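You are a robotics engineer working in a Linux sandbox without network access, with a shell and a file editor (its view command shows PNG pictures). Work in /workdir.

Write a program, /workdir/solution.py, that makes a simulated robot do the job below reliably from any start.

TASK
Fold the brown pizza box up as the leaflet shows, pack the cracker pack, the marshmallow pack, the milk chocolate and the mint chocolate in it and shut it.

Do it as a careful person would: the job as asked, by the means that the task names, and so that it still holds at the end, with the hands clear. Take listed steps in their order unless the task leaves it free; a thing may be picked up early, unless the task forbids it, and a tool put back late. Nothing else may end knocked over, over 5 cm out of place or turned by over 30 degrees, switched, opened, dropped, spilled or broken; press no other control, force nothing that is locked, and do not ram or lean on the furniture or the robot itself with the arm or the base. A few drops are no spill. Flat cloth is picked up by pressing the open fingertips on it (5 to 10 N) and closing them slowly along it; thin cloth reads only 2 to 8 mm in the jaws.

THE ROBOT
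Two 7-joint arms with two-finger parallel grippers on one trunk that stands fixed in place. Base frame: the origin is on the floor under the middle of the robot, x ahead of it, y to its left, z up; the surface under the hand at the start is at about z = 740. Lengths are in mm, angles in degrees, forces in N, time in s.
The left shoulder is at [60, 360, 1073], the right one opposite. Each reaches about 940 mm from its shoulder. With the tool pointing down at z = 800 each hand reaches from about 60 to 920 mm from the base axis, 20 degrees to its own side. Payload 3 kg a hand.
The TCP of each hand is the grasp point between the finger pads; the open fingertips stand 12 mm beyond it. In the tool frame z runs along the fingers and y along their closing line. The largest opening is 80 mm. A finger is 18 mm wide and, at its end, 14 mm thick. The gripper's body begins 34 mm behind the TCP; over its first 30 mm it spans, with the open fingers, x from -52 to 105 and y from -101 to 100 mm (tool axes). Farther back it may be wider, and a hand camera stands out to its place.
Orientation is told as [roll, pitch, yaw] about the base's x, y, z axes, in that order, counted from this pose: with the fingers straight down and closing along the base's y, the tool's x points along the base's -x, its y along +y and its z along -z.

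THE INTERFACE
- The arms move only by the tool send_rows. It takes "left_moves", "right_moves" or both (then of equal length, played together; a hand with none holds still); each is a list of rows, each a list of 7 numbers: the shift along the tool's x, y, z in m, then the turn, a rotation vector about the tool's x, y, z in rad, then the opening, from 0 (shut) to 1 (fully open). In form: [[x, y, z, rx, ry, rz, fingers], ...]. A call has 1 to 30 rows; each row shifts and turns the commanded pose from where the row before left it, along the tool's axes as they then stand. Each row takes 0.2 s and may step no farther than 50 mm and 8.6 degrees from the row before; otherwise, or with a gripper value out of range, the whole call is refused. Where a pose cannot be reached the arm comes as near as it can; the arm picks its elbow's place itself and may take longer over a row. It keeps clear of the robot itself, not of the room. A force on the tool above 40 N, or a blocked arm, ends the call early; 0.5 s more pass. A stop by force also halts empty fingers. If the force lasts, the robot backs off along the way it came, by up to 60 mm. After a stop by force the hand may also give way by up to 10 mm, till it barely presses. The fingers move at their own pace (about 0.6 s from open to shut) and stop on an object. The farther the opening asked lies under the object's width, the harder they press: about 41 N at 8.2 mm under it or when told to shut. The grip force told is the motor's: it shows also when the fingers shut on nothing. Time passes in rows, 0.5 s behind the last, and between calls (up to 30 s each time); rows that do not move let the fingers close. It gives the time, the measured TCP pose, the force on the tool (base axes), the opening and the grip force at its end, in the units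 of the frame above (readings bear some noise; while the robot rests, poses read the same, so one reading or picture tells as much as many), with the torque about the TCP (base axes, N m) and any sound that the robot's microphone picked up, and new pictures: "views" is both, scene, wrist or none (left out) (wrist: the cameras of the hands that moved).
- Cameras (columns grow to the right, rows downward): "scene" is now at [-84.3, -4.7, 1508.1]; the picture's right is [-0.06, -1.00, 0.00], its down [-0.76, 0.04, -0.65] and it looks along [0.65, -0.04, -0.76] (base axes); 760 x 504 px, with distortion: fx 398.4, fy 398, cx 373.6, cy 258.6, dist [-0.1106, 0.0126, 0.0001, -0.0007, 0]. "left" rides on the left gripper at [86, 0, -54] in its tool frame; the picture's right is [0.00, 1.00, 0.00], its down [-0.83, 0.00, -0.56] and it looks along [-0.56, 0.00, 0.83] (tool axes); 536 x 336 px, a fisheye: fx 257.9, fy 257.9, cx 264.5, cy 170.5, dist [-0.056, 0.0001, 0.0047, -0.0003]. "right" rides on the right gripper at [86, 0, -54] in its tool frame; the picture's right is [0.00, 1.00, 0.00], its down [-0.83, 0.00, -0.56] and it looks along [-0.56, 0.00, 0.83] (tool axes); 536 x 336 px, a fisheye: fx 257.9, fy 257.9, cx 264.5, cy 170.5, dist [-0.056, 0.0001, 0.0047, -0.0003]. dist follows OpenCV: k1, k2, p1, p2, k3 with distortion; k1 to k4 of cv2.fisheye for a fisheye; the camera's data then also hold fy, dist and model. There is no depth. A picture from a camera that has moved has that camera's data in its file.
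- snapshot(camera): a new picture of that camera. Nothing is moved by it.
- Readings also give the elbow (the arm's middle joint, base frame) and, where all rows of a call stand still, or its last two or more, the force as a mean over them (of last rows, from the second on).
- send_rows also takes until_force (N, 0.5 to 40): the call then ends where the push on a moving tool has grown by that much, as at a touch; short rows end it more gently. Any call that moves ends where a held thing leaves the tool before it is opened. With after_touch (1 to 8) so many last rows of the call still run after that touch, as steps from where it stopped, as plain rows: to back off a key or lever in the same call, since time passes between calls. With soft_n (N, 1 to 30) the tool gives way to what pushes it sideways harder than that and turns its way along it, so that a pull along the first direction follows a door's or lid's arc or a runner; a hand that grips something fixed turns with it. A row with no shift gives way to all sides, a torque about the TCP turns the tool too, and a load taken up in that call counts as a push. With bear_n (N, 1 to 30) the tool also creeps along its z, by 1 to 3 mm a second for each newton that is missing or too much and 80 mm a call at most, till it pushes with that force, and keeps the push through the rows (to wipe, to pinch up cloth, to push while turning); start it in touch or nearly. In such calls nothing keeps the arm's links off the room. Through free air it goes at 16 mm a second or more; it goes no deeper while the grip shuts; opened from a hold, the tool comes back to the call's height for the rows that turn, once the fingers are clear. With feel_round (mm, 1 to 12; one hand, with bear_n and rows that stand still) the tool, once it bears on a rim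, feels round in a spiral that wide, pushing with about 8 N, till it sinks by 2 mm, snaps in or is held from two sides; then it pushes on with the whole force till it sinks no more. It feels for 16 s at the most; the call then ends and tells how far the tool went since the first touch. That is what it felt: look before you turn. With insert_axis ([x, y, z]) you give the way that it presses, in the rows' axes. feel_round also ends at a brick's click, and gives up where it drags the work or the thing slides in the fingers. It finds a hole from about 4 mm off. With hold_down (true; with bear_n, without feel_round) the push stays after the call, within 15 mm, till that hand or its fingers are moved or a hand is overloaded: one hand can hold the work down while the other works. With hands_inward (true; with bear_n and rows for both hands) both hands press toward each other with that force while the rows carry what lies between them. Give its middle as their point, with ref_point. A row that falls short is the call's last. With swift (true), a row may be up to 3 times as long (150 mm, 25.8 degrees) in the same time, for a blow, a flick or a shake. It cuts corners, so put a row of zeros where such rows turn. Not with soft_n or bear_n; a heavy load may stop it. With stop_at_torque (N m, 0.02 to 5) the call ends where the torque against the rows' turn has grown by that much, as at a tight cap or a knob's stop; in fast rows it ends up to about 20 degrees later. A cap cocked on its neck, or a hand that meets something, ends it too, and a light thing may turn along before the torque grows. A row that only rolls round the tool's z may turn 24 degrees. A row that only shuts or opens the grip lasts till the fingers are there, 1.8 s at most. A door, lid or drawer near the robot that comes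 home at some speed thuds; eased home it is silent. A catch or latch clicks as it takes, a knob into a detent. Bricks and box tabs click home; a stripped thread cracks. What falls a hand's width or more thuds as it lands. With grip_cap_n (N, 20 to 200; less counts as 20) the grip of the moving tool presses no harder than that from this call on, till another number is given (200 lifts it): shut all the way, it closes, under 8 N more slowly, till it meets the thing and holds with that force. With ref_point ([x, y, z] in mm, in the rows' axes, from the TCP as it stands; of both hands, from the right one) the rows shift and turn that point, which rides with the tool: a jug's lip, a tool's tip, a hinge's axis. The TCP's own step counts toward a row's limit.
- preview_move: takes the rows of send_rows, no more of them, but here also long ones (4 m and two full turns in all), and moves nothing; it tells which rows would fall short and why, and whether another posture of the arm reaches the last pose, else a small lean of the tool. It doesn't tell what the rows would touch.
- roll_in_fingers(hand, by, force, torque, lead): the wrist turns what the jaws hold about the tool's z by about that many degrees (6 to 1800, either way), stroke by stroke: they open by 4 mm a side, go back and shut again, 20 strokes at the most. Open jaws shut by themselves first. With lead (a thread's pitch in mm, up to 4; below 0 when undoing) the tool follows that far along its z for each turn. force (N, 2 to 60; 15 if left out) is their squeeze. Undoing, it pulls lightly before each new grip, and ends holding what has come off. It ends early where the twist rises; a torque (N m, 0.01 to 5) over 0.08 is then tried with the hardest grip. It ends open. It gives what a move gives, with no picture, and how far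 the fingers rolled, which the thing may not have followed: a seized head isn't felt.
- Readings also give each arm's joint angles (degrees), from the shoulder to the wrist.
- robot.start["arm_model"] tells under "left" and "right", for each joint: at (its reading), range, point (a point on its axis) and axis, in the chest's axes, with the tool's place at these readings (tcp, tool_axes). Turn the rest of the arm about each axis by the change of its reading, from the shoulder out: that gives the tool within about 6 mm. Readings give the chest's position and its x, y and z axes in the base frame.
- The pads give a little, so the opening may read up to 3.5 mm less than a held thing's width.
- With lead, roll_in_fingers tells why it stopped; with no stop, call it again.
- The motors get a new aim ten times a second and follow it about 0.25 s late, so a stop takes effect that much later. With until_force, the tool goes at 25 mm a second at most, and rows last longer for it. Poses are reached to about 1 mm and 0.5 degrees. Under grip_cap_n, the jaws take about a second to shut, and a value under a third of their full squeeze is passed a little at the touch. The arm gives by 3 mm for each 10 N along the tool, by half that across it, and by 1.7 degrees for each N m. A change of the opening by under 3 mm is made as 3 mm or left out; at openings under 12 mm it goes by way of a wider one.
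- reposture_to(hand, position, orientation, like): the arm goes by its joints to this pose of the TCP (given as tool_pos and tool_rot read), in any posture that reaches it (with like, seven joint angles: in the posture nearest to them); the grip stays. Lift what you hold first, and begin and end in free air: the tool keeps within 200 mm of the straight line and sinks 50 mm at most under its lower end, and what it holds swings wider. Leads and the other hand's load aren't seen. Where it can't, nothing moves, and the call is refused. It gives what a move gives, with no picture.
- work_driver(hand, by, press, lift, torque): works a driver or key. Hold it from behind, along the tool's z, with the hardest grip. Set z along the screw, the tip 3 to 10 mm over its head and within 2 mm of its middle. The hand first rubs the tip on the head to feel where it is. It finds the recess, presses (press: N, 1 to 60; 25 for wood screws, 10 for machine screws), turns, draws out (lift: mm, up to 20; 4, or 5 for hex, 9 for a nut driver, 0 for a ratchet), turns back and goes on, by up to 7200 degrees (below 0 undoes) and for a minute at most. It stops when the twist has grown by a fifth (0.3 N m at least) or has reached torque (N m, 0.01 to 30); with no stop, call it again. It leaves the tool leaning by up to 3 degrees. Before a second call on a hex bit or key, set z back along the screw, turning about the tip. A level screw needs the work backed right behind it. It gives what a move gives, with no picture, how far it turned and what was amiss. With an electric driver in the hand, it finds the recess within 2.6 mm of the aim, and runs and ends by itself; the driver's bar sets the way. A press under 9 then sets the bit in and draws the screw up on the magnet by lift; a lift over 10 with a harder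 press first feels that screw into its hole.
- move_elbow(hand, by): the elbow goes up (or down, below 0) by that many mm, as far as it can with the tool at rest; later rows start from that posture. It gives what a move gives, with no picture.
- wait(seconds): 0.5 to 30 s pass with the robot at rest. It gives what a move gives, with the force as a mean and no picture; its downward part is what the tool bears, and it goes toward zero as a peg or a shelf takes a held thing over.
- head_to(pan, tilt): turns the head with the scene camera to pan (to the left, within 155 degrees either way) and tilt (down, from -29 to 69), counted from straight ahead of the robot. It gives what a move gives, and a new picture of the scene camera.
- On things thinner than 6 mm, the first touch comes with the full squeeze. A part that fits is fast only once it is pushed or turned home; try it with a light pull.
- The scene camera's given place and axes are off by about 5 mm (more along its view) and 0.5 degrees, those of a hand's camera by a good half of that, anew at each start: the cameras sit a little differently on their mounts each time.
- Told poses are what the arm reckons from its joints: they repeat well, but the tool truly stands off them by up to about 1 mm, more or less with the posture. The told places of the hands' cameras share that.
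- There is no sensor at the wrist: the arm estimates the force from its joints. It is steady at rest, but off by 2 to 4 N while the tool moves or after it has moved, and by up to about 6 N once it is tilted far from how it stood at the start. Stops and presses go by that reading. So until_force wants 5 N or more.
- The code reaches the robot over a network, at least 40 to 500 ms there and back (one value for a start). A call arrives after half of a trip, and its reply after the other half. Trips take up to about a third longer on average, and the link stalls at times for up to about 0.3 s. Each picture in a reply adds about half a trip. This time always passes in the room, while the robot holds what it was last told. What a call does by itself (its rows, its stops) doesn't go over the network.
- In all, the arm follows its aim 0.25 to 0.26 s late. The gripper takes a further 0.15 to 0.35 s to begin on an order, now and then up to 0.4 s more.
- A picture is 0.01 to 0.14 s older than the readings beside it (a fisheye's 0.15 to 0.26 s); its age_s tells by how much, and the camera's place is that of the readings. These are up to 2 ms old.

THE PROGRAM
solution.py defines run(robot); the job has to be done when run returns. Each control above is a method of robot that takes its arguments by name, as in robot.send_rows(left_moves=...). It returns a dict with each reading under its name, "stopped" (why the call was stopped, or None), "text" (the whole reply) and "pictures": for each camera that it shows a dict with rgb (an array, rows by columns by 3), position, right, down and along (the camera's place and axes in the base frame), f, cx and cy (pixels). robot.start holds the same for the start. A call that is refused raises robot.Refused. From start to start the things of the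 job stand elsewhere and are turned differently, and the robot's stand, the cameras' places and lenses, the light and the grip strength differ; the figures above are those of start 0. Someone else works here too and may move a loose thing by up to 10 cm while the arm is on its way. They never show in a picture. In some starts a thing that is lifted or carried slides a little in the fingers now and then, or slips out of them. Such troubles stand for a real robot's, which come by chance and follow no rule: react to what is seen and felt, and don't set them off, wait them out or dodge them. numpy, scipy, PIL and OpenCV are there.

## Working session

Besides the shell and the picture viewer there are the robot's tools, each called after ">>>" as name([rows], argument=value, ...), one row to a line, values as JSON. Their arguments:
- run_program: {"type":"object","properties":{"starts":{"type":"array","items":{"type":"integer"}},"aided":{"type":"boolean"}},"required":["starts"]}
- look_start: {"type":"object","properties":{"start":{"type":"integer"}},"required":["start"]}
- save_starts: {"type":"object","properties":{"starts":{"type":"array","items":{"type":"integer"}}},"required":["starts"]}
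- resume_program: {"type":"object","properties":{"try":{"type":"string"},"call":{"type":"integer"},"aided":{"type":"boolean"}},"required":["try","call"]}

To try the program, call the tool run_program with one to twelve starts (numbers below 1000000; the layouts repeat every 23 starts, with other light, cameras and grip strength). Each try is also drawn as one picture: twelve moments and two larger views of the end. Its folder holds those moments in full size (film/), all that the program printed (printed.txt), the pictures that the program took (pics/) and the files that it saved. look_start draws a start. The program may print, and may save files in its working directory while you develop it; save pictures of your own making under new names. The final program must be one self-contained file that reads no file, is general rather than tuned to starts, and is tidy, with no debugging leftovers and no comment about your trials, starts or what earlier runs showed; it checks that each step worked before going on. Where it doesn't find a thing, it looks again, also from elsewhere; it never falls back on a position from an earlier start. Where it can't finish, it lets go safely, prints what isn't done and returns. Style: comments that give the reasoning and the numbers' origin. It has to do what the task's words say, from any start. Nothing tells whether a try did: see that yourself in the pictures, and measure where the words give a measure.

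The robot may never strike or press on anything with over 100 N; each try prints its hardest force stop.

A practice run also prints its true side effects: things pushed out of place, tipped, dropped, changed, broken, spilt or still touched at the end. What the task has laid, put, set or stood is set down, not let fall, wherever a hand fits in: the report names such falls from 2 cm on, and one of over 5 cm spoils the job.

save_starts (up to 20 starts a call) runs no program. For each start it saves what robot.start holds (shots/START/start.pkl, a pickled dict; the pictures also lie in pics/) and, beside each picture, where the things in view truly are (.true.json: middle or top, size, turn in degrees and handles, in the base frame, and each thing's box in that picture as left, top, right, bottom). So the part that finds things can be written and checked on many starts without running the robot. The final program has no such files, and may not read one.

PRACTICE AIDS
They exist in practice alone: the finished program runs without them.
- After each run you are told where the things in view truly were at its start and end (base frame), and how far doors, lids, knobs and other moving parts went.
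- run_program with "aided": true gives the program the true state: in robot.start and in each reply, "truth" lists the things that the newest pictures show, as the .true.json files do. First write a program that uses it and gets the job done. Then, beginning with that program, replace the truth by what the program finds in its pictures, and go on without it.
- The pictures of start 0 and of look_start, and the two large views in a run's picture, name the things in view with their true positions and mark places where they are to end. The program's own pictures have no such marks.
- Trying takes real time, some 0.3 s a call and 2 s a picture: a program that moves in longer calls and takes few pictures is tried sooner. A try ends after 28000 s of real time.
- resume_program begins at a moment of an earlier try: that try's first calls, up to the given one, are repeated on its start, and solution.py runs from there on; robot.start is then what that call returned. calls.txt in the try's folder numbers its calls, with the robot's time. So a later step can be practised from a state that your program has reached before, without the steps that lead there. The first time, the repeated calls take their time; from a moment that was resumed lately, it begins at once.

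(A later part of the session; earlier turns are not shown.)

```bash
cd /workdir; ls dev; cat /tmp/t.py; wc -l dev/p*.py; cat dev/x5.py; cat dev/hook.py
```

```text
cal043.pkl
dr.py
dry.py
dryjob.py
e1.py
e10.py
e11.py
e12.py
e13.py
e14.py
e15.py
e16.py
e17.py
e18.py
e19.py
e2.py
e20.py
e21.py
e22.py
e23.py
e24.py
e3.py
e4.py
e5.py
e6.py
e7.py
e8.py
e9.py
ed.py
ft.py
hook.py
k1.py
k2.py
k3.py
kin.py
lib0.py
lib1.py
lib2.py
mk.sh
mkres.py
mont.py
ms.py
p0.py
p0_061.py
p1.py
p1_old.py
p1b.py
p1b_061.py
p2.py
p2_047.py
p3.py
p3_047.py
p3_049.py
p3_061.py
p4.py
p4_047.py
p4_049.py
p4_053.py
p4_058.py
p4_059.py
p4_061.py
res.py
tables.pkl
top.py
tr.sh
viz.py
vt.py
x1.py
x2.py
x3.py
x4.py
x5.py
import sys, time, glob, pickle; sys.path.insert(0,'/workdir')
src=''.join(open(f'/workdir/dev/{p}.py').read() for p in 'p0 p1 p1b p2 p3 p4'.split()); exec(src)
# offline check of fit_pack on the calibration views (flat packs, four views) and of tilted grasps
L=pickle.load(open('/workdir/runs/061_start102/looks.pkl','rb'))
l=[x for x in L if x['step'][0]=='pack'][0]
box=Frame(*l['box'])
for name,x,z,yaw,tilt,about in (('marshmallow pack',-81,26,90,90,-Y),('marshmallow pack',-77,29,90,90,Y),('cracker pack',-100,36,0,45,-Y),('cracker pack',-58,38,0,45,Y),('cracker pack',-82,52,0,90,-Y),('milk chocolate',-90,33,0,65,-Y),('mint chocolate',-81,15,90,90,-Y)):
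    f=Frame(*box.out((x,45 if yaw==0 else -26,z)),box.yaw+yaw,tilt,box.axes@about)
    t=time.time(); c,g=None,None
    for m in (4,1):
        c,g=best_grasp(name,f,(walls_around if x>-79 else standing_box)(box),m)
        if g: break
    print(name,x,tilt,'margin',m,round(c,1),g and (g.hand,g.width,np.round(box.into(f.pose(g.pose).p)),np.round(f.pose(g.pose).R[:,2]@box.axes,2)),round(time.time()-t,2))
    80 dev/p0.py
    78 dev/p0_061.py
   321 dev/p1.py
   271 dev/p1_old.py
   138 dev/p1b.py
   104 dev/p1b_061.py
   169 dev/p2.py
   149 dev/p2_047.py
   272 dev/p3.py
   207 dev/p3_047.py
   248 dev/p3_049.py
   251 dev/p3_061.py
   906 dev/p4.py
   675 dev/p4_047.py
   819 dev/p4_049.py
   830 dev/p4_053.py
   839 dev/p4_058.py
   862 dev/p4_059.py
   864 dev/p4_061.py
  8083 total
# practice: each pack is dropped on its way into the box, near or over the wall
_lay, _dropped, _rounds = Job.lay_in, [], []
def _drop(self, name, grasp):
    if _dropped.count(name) >= 2 or self.box.into(self.packs[name].origin)[0] > -FLOOR_X: return _lay(self, name, grasp)
    rng = np.random.default_rng(int(abs(self.robot.start['left_tool_pos'][0] * 10)) + len(_dropped))
    place, held = PLACES[name], grasp.pose._replace(opening=0)
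    x = -79 + rng.uniform(-1.1, 1.1) * PACKS[name][int(place.yaw == 90)] / 2
    _dropped.append(name)
    at = raised(self.box.moved(x, place.y, place.yaw).pose(held._replace(R=DOWN)), OVER_WALLS)
    self.arms.move({'left': [self.arms.aim['left']._replace(p=vec(*self.arms.aim['left'].p[:2], at.p[2]))]}, 12)
    self.arms.move({'left': [at]}, 25)
    self.arms.carrying = None
    print('DROP', name[:4], round(x), end='; ')
    _w('   !! DROP', name, round(x))
    self.arms.move({'left': [at._replace(opening=min(80, grasp.width + 12))]}, rows=4)
    raise Slip('practice')
Job.lay_in = _drop


# ===== development hooks (not part of the final program) =====
import pickle as _pk, time as _tm
_log = open('log.txt', 'w')
def _w(*a, show=False):
    print(*a, file=_log, flush=True)
    if show: print(*a)
def _r(v, d=0): return np.round(np.array(v, float), d).tolist() if d else np.round(np.array(v, float)).astype(int).tolist()
_NM = {'front wall': 'front', 'wall top': 'top', 'inner wall': 'inner', 'back wall': 'back', 'lid flap': 'flap'}
_RANGE = [[-164.0, 164.0], [-99.0, 99.0], [-164.0, 164.0], [6.0, 174.0], [-164.0, 164.0], [-33.0, 179.0], [-209.0, 119.0]]
class _Spy:
    def __init__(s, robot):
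        s.r, s.start, s.Refused, s.n, s.t, s.truth, s.pic = robot, robot.start, robot.Refused, 0, 0, {}, 0
    def __getattr__(s, name):
        def call(**k):
            s.n += 1
            try: r = getattr(s.r, name)(**k)
            except s.Refused as e:
                _w(s.n, name, 'REFUSED', str(e)[:200], show=True); raise
            s.t = r.get('time_s', s.t)
            for t in r.get('truth') or []:
                o = s.truth.get(t['name'])
                if o and t['name'] in (*PACKS, 'brown pizza box') and np.linalg.norm(vec(*t['centre']) - o['centre']) > 8: _w('      MOVED', t['name'], _r(o['centre']), _r(t['centre']), 'since', o['at'], 'tilt', t.get('tilt'))
                s.truth[t['name']] = dict(t, at=s.n)
            if name == 'snapshot': _w(s.n, 'snapshot', k['camera']); return r
            what = ''.join(h[0].upper() + str(len(k[h + '_moves'])) for h in HANDS if h + '_moves' in k) or name + ' ' + k.get('hand', '')
            notes = [l for l in r['text'].split('\n') if 'heard' in l or 'out of reach' in l]
            j = _job[0]; loc = (lambda p: j.box.into(p)) if j and j.box else (lambda p: p); rot = (lambda f: f @ j.box.axes) if j and j.box else (lambda f: f)
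            _w(s.n, f't{s.t:.0f}', what, *[f"| {_r(loc(vec(*r[h + '_tool_pos'])))} F{_r(rot(vec(*r[h + '_contact_force'])))} o{r[h + '_opening']:.1f}" for h in HANDS],
               *([_r(r[k['hand'] + '_joint angles'])] if 'hand' in k else []), (r['stopped'] or '')[:75], *[l[-90:] for l in notes],
               *[f'LIM{h[0]}{i + 1}={q:.0f}' for h in HANDS for i, (q, (lo, hi)) in enumerate(zip(r[h + '_joint angles'], _RANGE)) if min(q - lo, hi - q) < 8])
            if name == 'send_rows' and set(_stack) & set(_TRACE):
                for cam in _TRACE[(set(_stack) & set(_TRACE)).pop()].split():
                    s.n += 1
                    for t in s.r.snapshot(camera=cam).get('truth') or []: s.truth[t['name']] = dict(t, at=s.n)
                b = s.truth.get('brown pizza box')
                _w('        true', {''.join(w[0] for w in k.split()): v for k, v in _true_state(s)[1].items()}, b and (_r(loc(vec(*b['centre']))), b.get('tilt')))
            if (r['stopped'] and 'until_force' not in k) or any('reach' in l for l in notes): print(s.n, _stack[-1:], (r['stopped'] or '')[:60], *[l[-75:] for l in notes])
            return r
        return call
_job, _stack, _looks, _TRACE = [None], [], [], {}
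def _true_state(spy):
    T = {k: t for k, t in spy.truth.items() if t['at'] >= spy.n - 1}
    ang = {k[16:]: round(t['now']) for k, t in T.items() if k.startswith('brown pizza box ') and 'now' in t and abs(t['now']) > 2}
    return T, ang
def _wrap(name):
    f = getattr(Job, name)
    def g(self, *a, **k):
        _job[0] = self; _stack.append(name); spy = self.robot; c0 = _tm.process_time()
        _w('  ' * len(_stack) + '>>', name, *[x for x in a if isinstance(x, (str, dict)) and len(str(x)) < 40])
        try: return f(self, *a, **k)
        except Exception as e:
            _w('   !!', name, repr(e)[:150])
            if not isinstance(e, Trouble) and len(_stack) == 1: import traceback; _w(traceback.format_exc()[-900:], show=True)
            raise
        finally:
            _stack.pop()
            if name in ('locate', 'survey', 'locate_by_pack'):
                T, ang = _true_state(spy); b = T.get('brown pizza box') or spy.truth.get('brown pizza box')
                e = b and self.box and _r([*self.box.into(vec(*b['centre']))[:2], wrap(b['yaw'] - self.box.yaw)], 1)
                _w(spy.n, f't{spy.t:.0f}', _stack[:1], 'box', self.box and _r([*self.box.origin[:2], self.box.yaw]), 'err', e, 'share', sorted(set(_shares))[::-1][:3], 'true', ang, 'est', {k: round(v) for k, v in self.folds.items()})
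                _shares.clear()
                _looks.append(dict(n=spy.n, step=list(_stack), box=self.box and (*self.box.origin, self.box.yaw), folds=dict(self.folds), mounts=dict(self.mounts), card=self.card, truth=T,
                                   table=self.table and (*self.table.origin, self.table.yaw), packs={k: (*f.origin, f.yaw) for k, f in self.packs.items()},
                                   pics=[(v.name, v.picture) for v in self.views]))
                _pk.dump(_looks, open('looks.pkl', 'wb'))
            if name == 'measure': _w('      ->', a[0], round(self.angle(a[0])))
            if name in ('see_packs', 'find_packs'):
                for p, fr in self.packs.items():
                    t = spy.truth.get(p)
                    if t and t['at'] == spy.n: _w('      ', p, _r([*fr.origin[:2], fr.yaw]), 'err', _r([*fr.into(vec(*t['centre']))[:2], wrap(t['yaw'] - fr.yaw, 180)], 1), 'z', t['centre'][2])
            if not _stack: print(name, spy.n, f't{spy.t:.0f}', end='; ')
    setattr(Job, name, g)
for _n, _f in list(vars(Job).items()):
    if callable(_f) and _n not in '__init__ go go_together rise fly view blocks_beside blocks_now blocks_later grasp_for lies_handy spot_for check_pinch work_room stand_aside insist angle views_from_above supports held_frame end_overhangs set_box'.split(): _wrap(_n)
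_shares, _sm, _mf = [], share_met, measure_fold
def share_met(*a):
    v = _sm(*a); _shares.append(round(float(v), 2)); return v
def measure_fold(*a):
    r = _mf(*a); _w('      measured', a[3], r[0], 'q', round(float(r[1]), 2)); return r
_fp, _fits = fit_pack, []
def fit_pack(views, card, name, around):
    f = _fp(views, card, name, around); j = _job[0]; t = j.robot.truth.get(name)
    c = f and f.out((0, 0, PACKS[name][2] / 2))
    _w('      FIT', name, f and (_r(j.box.into(c)), 'yaw', round(wrap(f.yaw - j.box.yaw, 180)), 'tilt', round(f.tilt)), 'true', t and (_r(j.box.into(vec(*t['centre']))), round(wrap(t['yaw'] - j.box.yaw, 180)), t['tilt']))
    _fits.append(dict(name=name, card=card, around=around.origin, truth=t, mounts=dict(j.mounts), box=(*j.box.origin, j.box.yaw), packs={k: (*p.origin, p.yaw) for k, p in j.packs.items()}, packed=set(j.packed), pics=[(v.name, v.picture) for v in views]))
    _pk.dump(_fits, open('fits.pkl', 'wb'))
    return f
_run = run
def run(robot):
    _run(_Spy(robot))
```

```bash
cd /workdir; cat dev/p4.py
```

```text
# ---------------------------------------------------------------------------------------------------
# The job
# ---------------------------------------------------------------------------------------------------
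# Where each pack goes, in this order: x, y, the direction of its length and the height of its underside.  The floor
# has no room for all four and the fingers, so the chocolates lie on the big packs, 43 mm high under a lid at 46.
# Then its bounds, which keep it clear of the wings (x = 73), the flap (y = -72), the ears and the other packs.
Place = namedtuple('Place', 'x y yaw level half_width front back')
PLACES = {'cracker pack': Place(0, 45, 0, 3, 70, 13.5, 78), 'marshmallow pack': Place(0, -26, 90, 3, 38, -69, 18),
          'milk chocolate': Place(0, 45, 0, 25, 70, 13.5, 78), 'mint chocolate': Place(0, -26, 90, 27, 70, -69, 78)}
OVER_WALLS = 64                     # the walls are 50 mm high, and a pack may sag in the jaws
SHUT = {'back': 87, 'lid': 93, 'flap': 86}
SPRUNG = {'back': 50, 'lid': 50, 'flap': 55}        # a lid whose flap has not caught
ASIDE = {hand: Pose(vec(470, -400 * k, TABLE_Z + 300), DOWN, 80) for hand, k in SIDE.items()}


class Job:
    def __init__(self, robot):
        self.robot, self.arms = robot, Arms(robot)
        self.mounts = {camera: np.zeros(6) for camera in ('scene', *HANDS)}
        self.card = {}              # the card's colour in each camera
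        self.box = self.table = self.places = None
        self.folds = {}             # the angle of each crease that is not flat
        self.packs = {}             # the frame under each pack
        self.packed = set()
        self.views = []

    def insist(self, act, has_worked, goes=3):
        """Repeats a step till it is seen to have worked.  Each go starts from what the last look showed."""
        for _ in range(goes):
            try:
                act()
            except Trouble as trouble:
                print(f'Letting go, since {trouble}.')
                self.let_go()
            if has_worked():
                return
        raise Trouble(f'it did not work in {goes} goes')

    # ---- Moving ----

    def go(self, hand, *poses, **options):
        """One hand through poses in the box frame."""
        self.arms.move({hand: [self.box.pose(pose) for pose in poses]}, **options)

    def go_together(self, hands, at, *points, **options):
        """The hands through the poses at(hand, *point) in the box frame."""
        self.arms.move({hand: [self.box.pose(at(hand, *point)) for point in points] for hand in hands}, **options)

    def rise(self, hands, height):
        lifts = {hand: TABLE_Z + height - self.arms.aim[hand].p[2] for hand in hands}
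        with contextlib.suppress(OutOfReach):       # as near as it gets is high enough
            self.arms.move({hand: [raised(self.arms.aim[hand], up)] for hand, up in lifts.items() if up > 1})

    def fly(self, hand, pose, elbow_out=True):
        """To a high pose in the base frame, well above all that lies on the table."""
        self.rise([hand], 160)
        if not self.arms.reposture(hand, pose, elbow_out):
            # A long turn of the wrist may be refused; by way of the hand's place at the side it is two short ones.
            self.rise([hand], 260)
            self.arms.reposture(hand, ASIDE[hand], False)
            if not self.arms.reposture(hand, pose, elbow_out):
                self.arms.move({hand: [pose]})

    def stand_aside(self, *hands):
        """Out of the other hand's way and of the scene camera's view."""
        for hand in hands:
            if np.linalg.norm(self.arms.aim[hand].p - ASIDE[hand].p) > 5:
                self.fly(hand, ASIDE[hand], elbow_out=False)

    def let_go(self):
        """Sets down a pack, opens the hands wide, since folded card springs after them, and draws them out.
        Fingers that are shut on nothing stay so, lest they shove the box."""
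        hand, self.arms.carrying = self.arms.carrying, None
        if hand:
            self.arms.lower(hand, raised(self.arms.aim[hand], TABLE_Z + 18 - self.arms.aim[hand].p[2]), 10)
        opened = {hand: self.arms.aim[hand]._replace(opening=80 * (self.arms.opening(hand) > 1)) for hand in HANDS}
        self.arms.move({hand: [pose] for hand, pose in opened.items()}, rows=3, grip_cap_n=200)
        with contextlib.suppress(OutOfReach):
            self.arms.move({hand: [drawn_back(pose, 50 * (pose.p[2] < TABLE_Z + 200))] for hand, pose in opened.items()}, 10)

    def feel_table(self, poses):
        """How much higher to aim poses whose fingertips touch the table by reckoning, so that they truly do.  The
        reckoning is off by up to 1.7 mm and a stretched arm stays 2 mm above its aim: too much for card of 3 mm."""
        def heights():
            return {hand: self.arms.measured(hand).p[2] - self.box.pose(pose).p[2] for hand, pose in poses.items()}

        self.go_together(poses, lambda hand, up: raised(poses[hand], up), (4.5,), step=20)
        lag = {hand: height - 4.5 for hand, height in heights().items()}
        self.go_together(poses, lambda hand, up: raised(poses[hand], up - lag[hand]), (-0.5,), step=0.7)
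        if max(heights().values()) > 2.5:
            raise Trouble('a finger came down on the card')
        return {hand: height - lag[hand] for hand, height in heights().items()}

    def check_pinch(self, hands, thickness=3):
        if any(abs(self.arms.opening(hand) - thickness) > 1 + thickness / 4 for hand in hands):
            raise Trouble('the jaws do not hold the card')

    def clamp(self, pose, thickness=9.5):
        """The left hand takes a wall; the finished front wall has three layers."""
        self.go('left', drawn_back(pose, 90), drawn_back(pose, 60))
        self.go('left', pose, step=15)
        self.go('left', pose._replace(opening=0), rows=2)
        self.check_pinch(['left'], thickness)

    def set_box(self, frame):
        """Notes a new place of the box, and so of what is packed in it."""
        self.packs.update({name: self.box.carry(self.packs[name], frame) for name in self.packed})
        self.box = frame

    def drag(self, pose, goal):
        self.arms.move({'left': [frame.pose(pose._replace(opening=0)) for frame in between_frames(self.box, goal, 10)[1:]]})
        self.set_box(goal)

    def keep_place(self, place, anyway=False):
        """Brings the box back if it has got far from the place where the arms reach it."""
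        if anyway or apart(self.box, place, 100) > 35:
            if self.angle('left side') > 70:
                pose = hand_at((-FLOOR_X, 0, 20), -Z, -Y, 34)
                self.clamp(pose, 3)
                self.drag(pose, place)
                self.go('left', pose, rows=2)
            elif max(map(self.angle, PANELS)) < 10:
                self.carry(place)
            self.look()

    # ---- Seeing ----

    def view(self, camera):
        return View(camera, self.robot.snapshot(camera=camera)['pictures'][camera], self.mounts[camera])

    def find_blank(self):
        """Finds the flat blank with the scene camera, turning the head if need be."""
        self.stand_aside(*HANDS)
        for pan, tilt in ((-5, 50), (-25, 55), (15, 45)):
            self.robot.head_to(pan=pan, tilt=tilt)
            scene = self.view('scene')
            frame = search_box([scene], Frame(550, -50, TABLE_Z, -90), {}, 300, range(-120, 121, 3))
            frame, _, counts = fit_box([scene], frame, {}, reach=12)
            if share_met(counts) > 0.4:
                return scene, frame
        raise Trouble('the blank is nowhere to be seen')

    def calibrate(self, frame):
        """The cameras sit up to 11 mm off their told places.  Two views from each hand, turned 120 degrees against
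        each other, tell these errors apart from the blank's place."""
        x, y, _ = frame.out((0, 40, 0))
        views = []
        for ahead, yaw in ((-80, 30), (60, 150)):
            poses = {hand: Pose(vec(min(x, 560) + ahead, y - 170 * k, TABLE_Z + 190), turn(Z, k * yaw) @ DOWN, 80)
                     for hand, k in SIDE.items()}
            if views:
                self.arms.move({hand: [pose] for hand, pose in poses.items()})
            else:
                for hand, pose in poses.items():
                    self.fly(hand, pose)
            self.arms.wait(0.5)
            views += [self.view(hand) for hand in HANDS]
        frame = search_box(views, frame, {}, 120, range(-30, 31, 2))
        mounts = {hand: np.zeros(6) for hand in HANDS}
        for reach in (12, 7):
            frame, _, counts = fit_box(views, frame, {}, mounts=mounts, reach=reach)
        self.mounts.update(mounts)
        return views, frame, share_met(counts)

    def survey(self):
        """Calibrates the cameras on the blank and finds the table's corner and the packs."""
        for _ in range(3):
            self.mounts = {camera: np.zeros(6) for camera in self.mounts}
            scene, rough = self.find_blank()
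            views, self.box, share = self.calibrate(rough)
            if share < 0.5 or apart(rough, self.box) > 40:      # hidden, or moved between the pictures
                continue
            self.mounts['scene'][:3] = (self.box.origin - rough.origin) @ scene.told_axes
            scene.remount(self.mounts['scene'])
            self.box, _, _ = fit_box(views + [scene], self.box, {}, mounts=self.mounts)
            self.card = {view.name: card_colour(view, self.box) for view in views + [scene]}
            self.table = next(filter(None, (find_table(view, self.box) for view in [scene] + views)), None)
            if self.table:
                self.places = plan_places(self.table)
                self.find_packs(PACKS, scene)
                return
        raise Trouble('the blank or the table was not made out')

    def find_packs(self, names, scene=None):
        """Seeks the packs all over the table: with the scene camera, then from above with the left hand's."""
        missing = list(names)
        for spot in (None, (520, 150), (700, 250), (680, -30)):
            if spot:
                self.fly('left', Pose(vec(*spot, TABLE_Z + 240), turn(Z, -30) @ DOWN, 80), elbow_out=False)
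                view = self.view('left')
            elif scene:
                view = scene
            else:
                self.stand_aside(*HANDS)
                view = self.view('scene')
            for name in list(missing):
                found = find_pack(view, self.card[view.name], name, Frame(680, 50, TABLE_Z, 0), 420, 2)
                if found:
                    self.packs[name] = Frame(*found.origin[:2], top_at(found.origin, self.supports()), found.yaw)
                    missing.remove(name)
            if not missing:
                return
            self.stand_aside('right')
        raise Trouble('not found: ' + ', '.join(missing))

    def see_packs(self, hand):
        """Brings up to date the loose packs near the hand's camera.  Gives the names of those that it sees.
        One picture does not tell a pack's height, so it is taken to lie on whatever is under it."""
        view, supports, seen = self.view(hand), self.supports(), []
        levels = sorted({TABLE_Z} | {frame.origin[2] + size[2] for frame, size in supports})
        for name, last in self.packs.items():
            for level in [] if name in self.packed or last.tilt else levels:
                found = find_pack(view, self.card[hand], name, Frame(*last.origin[:2], level, last.yaw), 170)
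                if found and np.linalg.norm((found.origin - view.eye)[:2]) < 220 and top_at(found.origin, supports) == level:
                    self.packs[name] = Frame(*found.origin, last.yaw + wrap(found.yaw - last.yaw, 180))
                    seen.append(name)
                    break
        return seen

    def look_round(self, name):
        """Finds a pack that may have fallen askew, from four sides.  If it is not there, seeks it all over the table."""
        around = Frame(*self.packs[name].origin[:2], TABLE_Z, 0)
        hand = min(HANDS, key=lambda hand: np.linalg.norm(SHOULDER[hand] - around.origin))
        self.stand_aside(*set(HANDS) - {hand})
        views = []
        for twist in (75, -5, -85, -165):           # most of joint 7's range
            side = turn(Z, -SIDE[hand] * twist) @ unit((SHOULDER[hand] - around.origin) * (1, 1, 0))
            pose = within_reach(hand, hand_at(around.origin + 25 * side + 140 * Z, -Z, side, 80))
            if views:
                self.arms.move({hand: [pose]})
            else:
                self.fly(hand, pose, elbow_out=False)
            views.append(self.view(hand))
        found = fit_pack(views, self.card[hand], name, around)
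        if not found:
            self.find_packs([name])
        elif found.tilt > 10:
            self.packs[name] = found
        else:
            self.packs[name] = Frame(*found.origin[:2], top_at(found.origin, self.supports()), found.yaw)

    def views_from_above(self, hands, up=0):
        """Takes the hands to their lookouts.  One that is out of reach of it looks from as near to it as it gets."""
        self.rise(hands, 120)
        goals = {hand: within_reach(hand, self.box.pose(raised(lookout(hand), up))) for hand in hands}
        self.arms.move({hand: [hand_at(goal.p - TIP * Z, -Z, self.arms.aim[hand].R[:, 0], 80)] for hand, goal in goals.items()})
        for hand, goal in goals.items():
            self.fly(hand, goal)
        return [self.view(hand) for hand in hands]

    def look(self, hands=HANDS):
        """Finds the box anew with the hands' cameras; failing that, all over the table and with the scene camera too."""
        self.stand_aside(*set(HANDS) - set(hands))
        with contextlib.suppress(Trouble):
            self.views = self.views_from_above(hands)
            if self.locate():
                return
        self.stand_aside(*HANDS)
        self.views = [self.view('scene')] + self.views_from_above(hands, 70)
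        if not self.locate(reach=270, turns=100):
            raise Trouble('the box is not to be seen')

    def locate(self, enough=0.25, reach=120, turns=45):
        """Fits the box to the views, both from where it should be and from where a search finds it.  Says whether
        it meets enough of the marks: over half at the right place and with the right creases, a fifth at a wrong one."""
        found = search_box(self.views, self.box, self.folds, reach, range(-turns, turns + 1, 2))
        frame, share = best_fit(self.views, (self.box, found), self.folds)
        if share > enough:
            self.set_box(frame)
        return share > enough

    def locate_by_pack(self):
        """Under a lid that has sprung up, the box lies in shade and shows few edges.  But the pack that went in last
        shows again, and tells where to seek them.  Says whether it does."""
        name = list(PLACES)[-1]
        last = self.packs[name]
        found = next(filter(None, (find_pack(view, self.card[view.name], name, last, 170) for view in self.views)), None)
< truncated lines 280-614 >
... in ears.items()}
        self.keep_place(self.places[0])
        self.go_together(HANDS, clear, (135, 75))
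        self.go_together(HANDS, as_found, (34, 80))
        self.go_together(HANDS, as_found, (34,), step=12)
        self.go_together(HANDS, as_found, (0,), rows=2)
        self.check_pinch(HANDS)
        for hand in HANDS:
            self.go(hand, *[at(hand, angle, 0) for angle in np.linspace(found[hand], 148, 20)])
            self.check_pinch([hand])
            self.folds[ears[hand]] = 86
        self.arms.wait(3)
        self.go_together(HANDS, at, *[(angle, 0) for angle in range(140, 99, -8)])
        self.go_together(HANDS, at, (100, 26), rows=2)
        self.go_together(HANDS, at, (100, 26, 85))
        self.go_together(HANDS, clear, (125, 75))

    def fold_ears(self):
        def has_worked():
            self.look()
            return min([self.measure(name) for name in ears.values()]) > 70

        for left, right in (('front', 'back'), ('back', 'front')):
            ears = {'left': f'left {left} ear', 'right': f'right {right} ear'}
            self.insist(lambda: self.turn_ears(ears), has_worked)

    def hold_down(self):
        """The right hand presses on the lid with about 20 N, leaning out of the left hand's way."""
        def at(z):
            return hand_at((0, 215, z + FINGER_X * sin(35)), -Z * cos(35) - X * sin(35), X, 80)
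        self.go('right', at(90), at(12))
        self.go('right', at(-4), step=4)

    def lift_front(self):
        """From beyond the table's edge, the left hand pushes on the free end of the front wall's strip and swings
        it up about the crease at the floor."""
        def at(y, z, lean=0):
            return corner_at(vec(0, y, z), -Y, lean)

        def on_arc(angle, push):
            return at(-FLOOR_Y - 98 * cos(angle) + push, 99 * sin(angle) - 5, -np.clip(0.55 * (angle - 55), 0, 25))

        self.go('left', at(TIP_Y - 10, 90), at(TIP_Y - 10, 20))
        self.go('left', at(TIP_Y - 10, -8), step=8)
        self.go('left', at(TIP_Y + 4, -8), step=2)
        self.go('left', at(TIP_Y + 7, 18), step=3)
        self.go('left', *[on_arc(angle, 5 if angle < 62 else 7) for angle in range(18, 100, 3)])
        self.arms.wait(3)
        self.go('left', *[on_arc(angle, -2) for angle in range(95, 44, -6)], at(-170, 110))
        self.folds['front'] = 55

    def crease_top(self):
        """Pinches the inner wall and bends the strip at the first of its two close creases.  Left to itself the
        second one takes all the bend, and the tabs then miss their slots.  A push along the wall keeps it straight."""
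        def at(front, top, inner, push=0, opening=0, along=22):
            ways = [vec(0, -cos(angle), sin(angle)) for angle in np.cumsum((front, top, inner))]
            return hand_at(vec(0, -FLOOR_Y, HALF) + vec(WALL - push, 7, along) @ ways, -ways[2], -X, opening)

        def through(*keys):
            self.go('left', *[at(*point) for a, b in zip(keys, keys[1:]) for point in np.linspace(a, b, 6)[1:]])

        found = self.angle('front'), 2, 1, 0
        self.go('left', at(*found, 60, 75))
        self.go('left', at(*found, 60), step=12)
        self.go('left', at(*found), rows=2)
        self.check_pinch(['left'])
        through(found, (82, 6, 4, 2), (82, 14, 8, 5), (80, 32, 8, 5), (62, 55, 8, 4), (40, 88, 4, 3))
        self.folds.update(front=66, top=58)
        self.arms.wait(3)
        through((40, 88, 4, 3), (48, 54, 0, 0))
        self.go('left', at(48, 54, 0, 0, 30), rows=2)
        self.go('left', at(48, 42, 0, 0, 30, 65), step=15)

    def roll_in(self):
        """The open left hand rolls the inner wall over the ears with its inner finger, while its outer finger backs
        the front wall; then the jaws shut on both."""
        def at(y, z, opening, lean=0):              # y and z are the outer pad's
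            across = Y * cos(lean) - Z * sin(lean)
            return hand_at(vec(0, y, z) + opening / 2 * across, np.cross(across, X), -X, opening)

        def through(*points):
            for point in points:
                self.go('left', at(*point), step=3, rows=4)

        if self.angle('inner') < 30:
            # The inner wall has to press the ears down, and so draw the sides upright, before the front wall
            # is upright: else that gets between the sides and blocks them.
            self.go('left', at(-189, 125, 40), at(-189, 80, 40), at(-130, 80, 40))
            through((-118, 74, 40), (-110.5, 57.5, 38, -8), (-103, 41, 36, -15), (-89, 39, 38, -15), (-89, 41, 45, -5))
        else:                                       # it has been in before, and now hangs over the ears like a hook
            self.go('left', at(-170, 100, 42, -40), at(-150, 28, 42, -40))
            through((-104, 36, 42, -40), (-88, 41, 42, -40), (-88, 42, 44, -20), (-90, 43, 46))
        through((-89, 34, 45))
        self.rise(['right'], 110)                   # from here on the jaws hold the wall against themselves
        through((-88, 27, 40), (-88, 18, 32), (-90, 20, 33, 8), (-90, 12, 33, 8))
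        for _ in range(4):
            # Leaning inward, the inner pad lifts the tabs over the floor.
            through((-89, 11.5, 23, 8), (-89, 11, 17, 8), (-87.5, 11, 14))
            # The palm, 46 mm above the tips, then bears on the wall with 10 N, so that the tabs drop into their slots
            # as the jaws shut.  With the pads off the card again, it presses them home with 20 N.
            through((-87.5, 2, 14), (-80.5, 2, 0), (-89, 2, 17), (-91, -3, 21))
            if self.arms.clicks >= 2:
                break
        self.folds.update({'front': 90, 'top': 86, 'inner': 94, 'left side': 89, 'right side': 89,
                           'left front ear': 90, 'right front ear': 90})
        self.go('left', at(-120, 12, 75), rows=2)
        self.go('left', at(-105, 100, 80))

    def end_overhangs(self):
        """Whether the fingers can get down at the strip's end while its crease lies on the table."""
        end = self.box.out([(x, TIP_Y + 7, 0) for x in (-FINGER_Y, FINGER_Y)])
        return on_table(self.table, end).max() < -6 and on_table(self.table, self.box.out(-FLOOR_Y * Y)) > 8

    def fold_front(self):
        def act():
            self.keep_place(self.places[0], anyway=self.angle('front') < 30 and not self.end_overhangs())
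            self.hold_down()
            if self.angle('front') < 30:
                self.lift_front()
            if self.angle('top') < 30:
                self.crease_top()
            self.roll_in()

        def has_worked():
            # The tabs click as they lock.  Should that go unheard, the pictures decide: they meet over half of the
            # locked wall's marks, and a quarter if it has sprung out again.
            self.look()
            if self.angle('inner') > 80:
                if self.arms.clicks >= 2 or share_met(fit_box(self.views, self.box, self.folds)[2], ['top', 'inner']) > 0.5:
                    return True
                self.folds.update(front=55, top=52, inner=62)
                self.locate()
            self.measure('front')
            return False

        self.insist(act, has_worked, 4)

    def fold_flap(self):
        """The flap gets only half a crease: the lid has no catch but the flap's spring against the front wall.
        The left hand holds the box against the push, and draws it to where the right hand reaches."""
        def act():
            self.go('right', corner_at(vec(60, 230, 200), X))
            self.clamp(pose)
            if self.angle('flap') < flap.enough:
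                self.drag(pose, self.places[1])
                self.go('right', corner_at(vec(0, 300, 130), Y, -6, -1))
                self.raise_rims(flap)
                self.go('right', corner_at(vec(100, 220, 180), Y, -6, -1))
            self.drag(pose, self.places[2])
            self.go('left', pose, rows=2)

        flap, pose = Rims({'right': 'flap'}, 0 * Y, FLAP_Y, RIM, 94, 2, 36), front_clamp()
        self.insist(act, lambda: self.rims_stand(flap))

    # ---- Packing ----

    def lies_packed(self, name):
        self.look(['left'])
        place = PLACES[name]
        x, y, z = self.box.into(self.packs[name].out(corners(name))).T
        return (abs(x).max() < place.half_width and place.front < y.min() and y.max() < place.back
                and z.max() < place.level + PACKS[name][2] + 3)

    def pack(self):
        for name in PLACES:
            self.insist(lambda: self.move_pack(name, standing_box(self.box), True), lambda: self.lies_packed(name), 8)
            self.packed.add(name)

    # ---- Shutting ----

    def raise_back(self):
        """Pinches the flap and pulls the lid up by it, so that the back wall's crease bends and not the lid's."""
        def pinch(back, flap, opening=0, along=18):
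            slope = back + flap
            return hand_at(on_flap(back, 0, flap, along), -vec(0, cos(slope), sin(slope)), X, opening)

        def above(y, z, opening):
            return hand_at((0, y, z), -Z, X, opening)

        def through(*keys):
            self.go('right', *[pinch(*point) for a, b in zip(keys, keys[1:]) for point in np.linspace(a, b, 12)[1:]])

        self.go('right', above(FLAP_Y + 13, 80, 34))
        self.go('right', above(FLAP_Y + 13, 16, 34), step=15)
        self.go('right', above(FLAP_Y, 20, 34), step=4)
        self.go('right', above(FLAP_Y, 20, 0))
        self.check_pinch(['right'])
        through((0, 90), (35, 52), (92, 47))
        self.check_pinch(['right'])
        self.folds.update(back=35, lid=5)
        self.arms.wait(2)
        through((92, 47), (34, 52))
        self.go('right', pinch(34, 52, 80), rows=2)
        self.go('right', pinch(34, 52, 80, -5), step=8)

    def lower_lid(self):
        """The right hand's rear finger pushes the lid over, while the left hand holds the light box by a corner."""
        def behind(back, lid, along):
            if back + lid >= 90:
                return rear_finger_at(on_lid(back, lid, along, -HALF))
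            return rear_finger_at(on_lid(back, lid, LID + HALF, -HALF) - np.interp(back + lid, (45, 75), (5, 13.5)) * Z)

        def press(z, out=0):
            across = -X * cos(51) - Z * sin(51)
            return hand_at(vec(-73.5 - out, -87, z) - FINGER_X * across, X * sin(51) - Z * cos(51), across)

        def through(*keys):
            self.go('right', *[behind(*point) for a, b in zip(keys, keys[1:]) for point in np.linspace(a, b, 12)])

        self.go('left', press(70), press(58))
        self.go('left', press(45), step=3)
        start, bent = (self.angle('back') - 2, self.angle('lid') - 5, 147), self.angle('lid') + 3
        if self.arms.aim['right'].p[2] > TABLE_Z + 200:         # it comes from a look, not from the flap
            self.go('right', raised(behind(*start), 90))
            self.go('right', behind(*start), step=12)
        # The back wall's crease gives first, till the wall meets the ears; the lid keeps what bend it had.
        through(start, (80, bent, 147), (90, max(bent, 17), 146), (91, max(bent, 47), 148))
        self.folds.update(SPRUNG)
        self.go('left', press(60), press(70, 50))
        self.go('right', *[behind(*point) for point in np.linspace((91, 47, 148), (90, 58, 145), 5)[1:]])

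    def tuck_flap(self):
        """The right hand straddles the lid's end: its rear finger presses the lid down while its front finger bends
        the flap inside the front wall.  The left hand stands behind the back wall against that push."""
        def straddle(gape, flap, along=28, more=0):
            front = on_flap(86, 94 - gape, flap, along, -HALF)
            rear = min((on_lid(86, 94 - gape, d, -HALF) for d in range(50, 150)),
                       key=lambda point: abs(np.linalg.norm(point - front) - 80))
            _, y, z = rear - front
            return rear_finger_at(rear + more * Y, math.degrees(math.atan2(z, y)))

        def on_top(gape, along=100):
            return rear_finger_at(on_lid(86, 94 - gape, along, -HALF))

        self.go('left', backstop(-170, 110, 110), backstop(-60, 110, 90), backstop(-25, 100, 32))
        self.go('left', backstop(-25, 87.5, 32), step=4)
        # The front finger comes from well above the flap: met edge on, that would be pushed straight.
        self.go('right', straddle(30, 10), step=6)
        keys = (30, 10, 28, 0), (30, 44, 28, 0), (21, 80, 28, 3), (18, 98, 28, 5), (13, 98, 28, 5), (9.5, 92, 22, 4)
        self.go('right', *[straddle(*point) for a, b in zip(keys, keys[1:]) for point in np.linspace(a, b, 8)[1:]])
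        self.go('right', on_top(9.5), step=4)
        self.go('right', on_top(-2), step=2)
        self.arms.move({'right': [self.box.pose(on_top(30))], 'left': [self.box.pose(backstop(-25, 110, 40))]}, 6)
        self.arms.move({'right': [self.box.pose(on_top(60, 140))], 'left': [self.box.pose(backstop(-120, 120, 100))]})

    def shut(self):
        def act():
            if self.angle('back') < 20:
                self.keep_place(self.places[2])
                pose = front_clamp(-35, 35, 45)
                self.clamp(pose)
                self.raise_back()
                self.go('left', pose, rows=2)
                self.go('left', drawn_back(pose, 50))
            if self.angle('back') + self.angle('lid') < 150:
                self.lower_lid()
            self.tuck_flap()

        def has_worked():
            self.rise(['right'], 250)               # clear of a lid that springs up
            if self.angle('lid') < 10:              # the go ended before the lid was bent
                self.look()
                return False
            self.folds.update(SHUT)
            self.views = self.views_from_above(HANDS)
            if not self.locate(enough=0.5):         # a sprung lid meets up to 0.4 of a shut one's marks
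                if self.locate_by_pack():
                    return False
                self.look()
            return self.angle('back') + self.measure('lid') > 176

        self.look()
        self.insist(act, has_worked)


def run(robot):
    job = Job(robot)
    steps = [('finding the things', job.survey), ('setting out the blank', job.set_out),
             ('folding the sides', job.fold_sides), ('folding the ears', job.fold_ears),
             ('folding the front wall', job.fold_front), ('folding the wings', job.fold_wings),
             ('folding the flap', job.fold_flap), ('packing', job.pack), ('shutting the lid', job.shut)]
    try:
        while steps:
            steps[0][1]()
            del steps[0]
        print('The box is folded, packed and shut.')
    except Exception as trouble:                    # whatever went wrong, the hands have to let go
        print(f'Stopped at {steps[0][0]}: {trouble}.  Not done: {", ".join(name for name, _ in steps)}.')
    try:
        job.let_go()
        job.stand_aside(*HANDS)
    except (Trouble, robot.Refused) as trouble:
        print(f'The hands could not be drawn back: {trouble}.')
```

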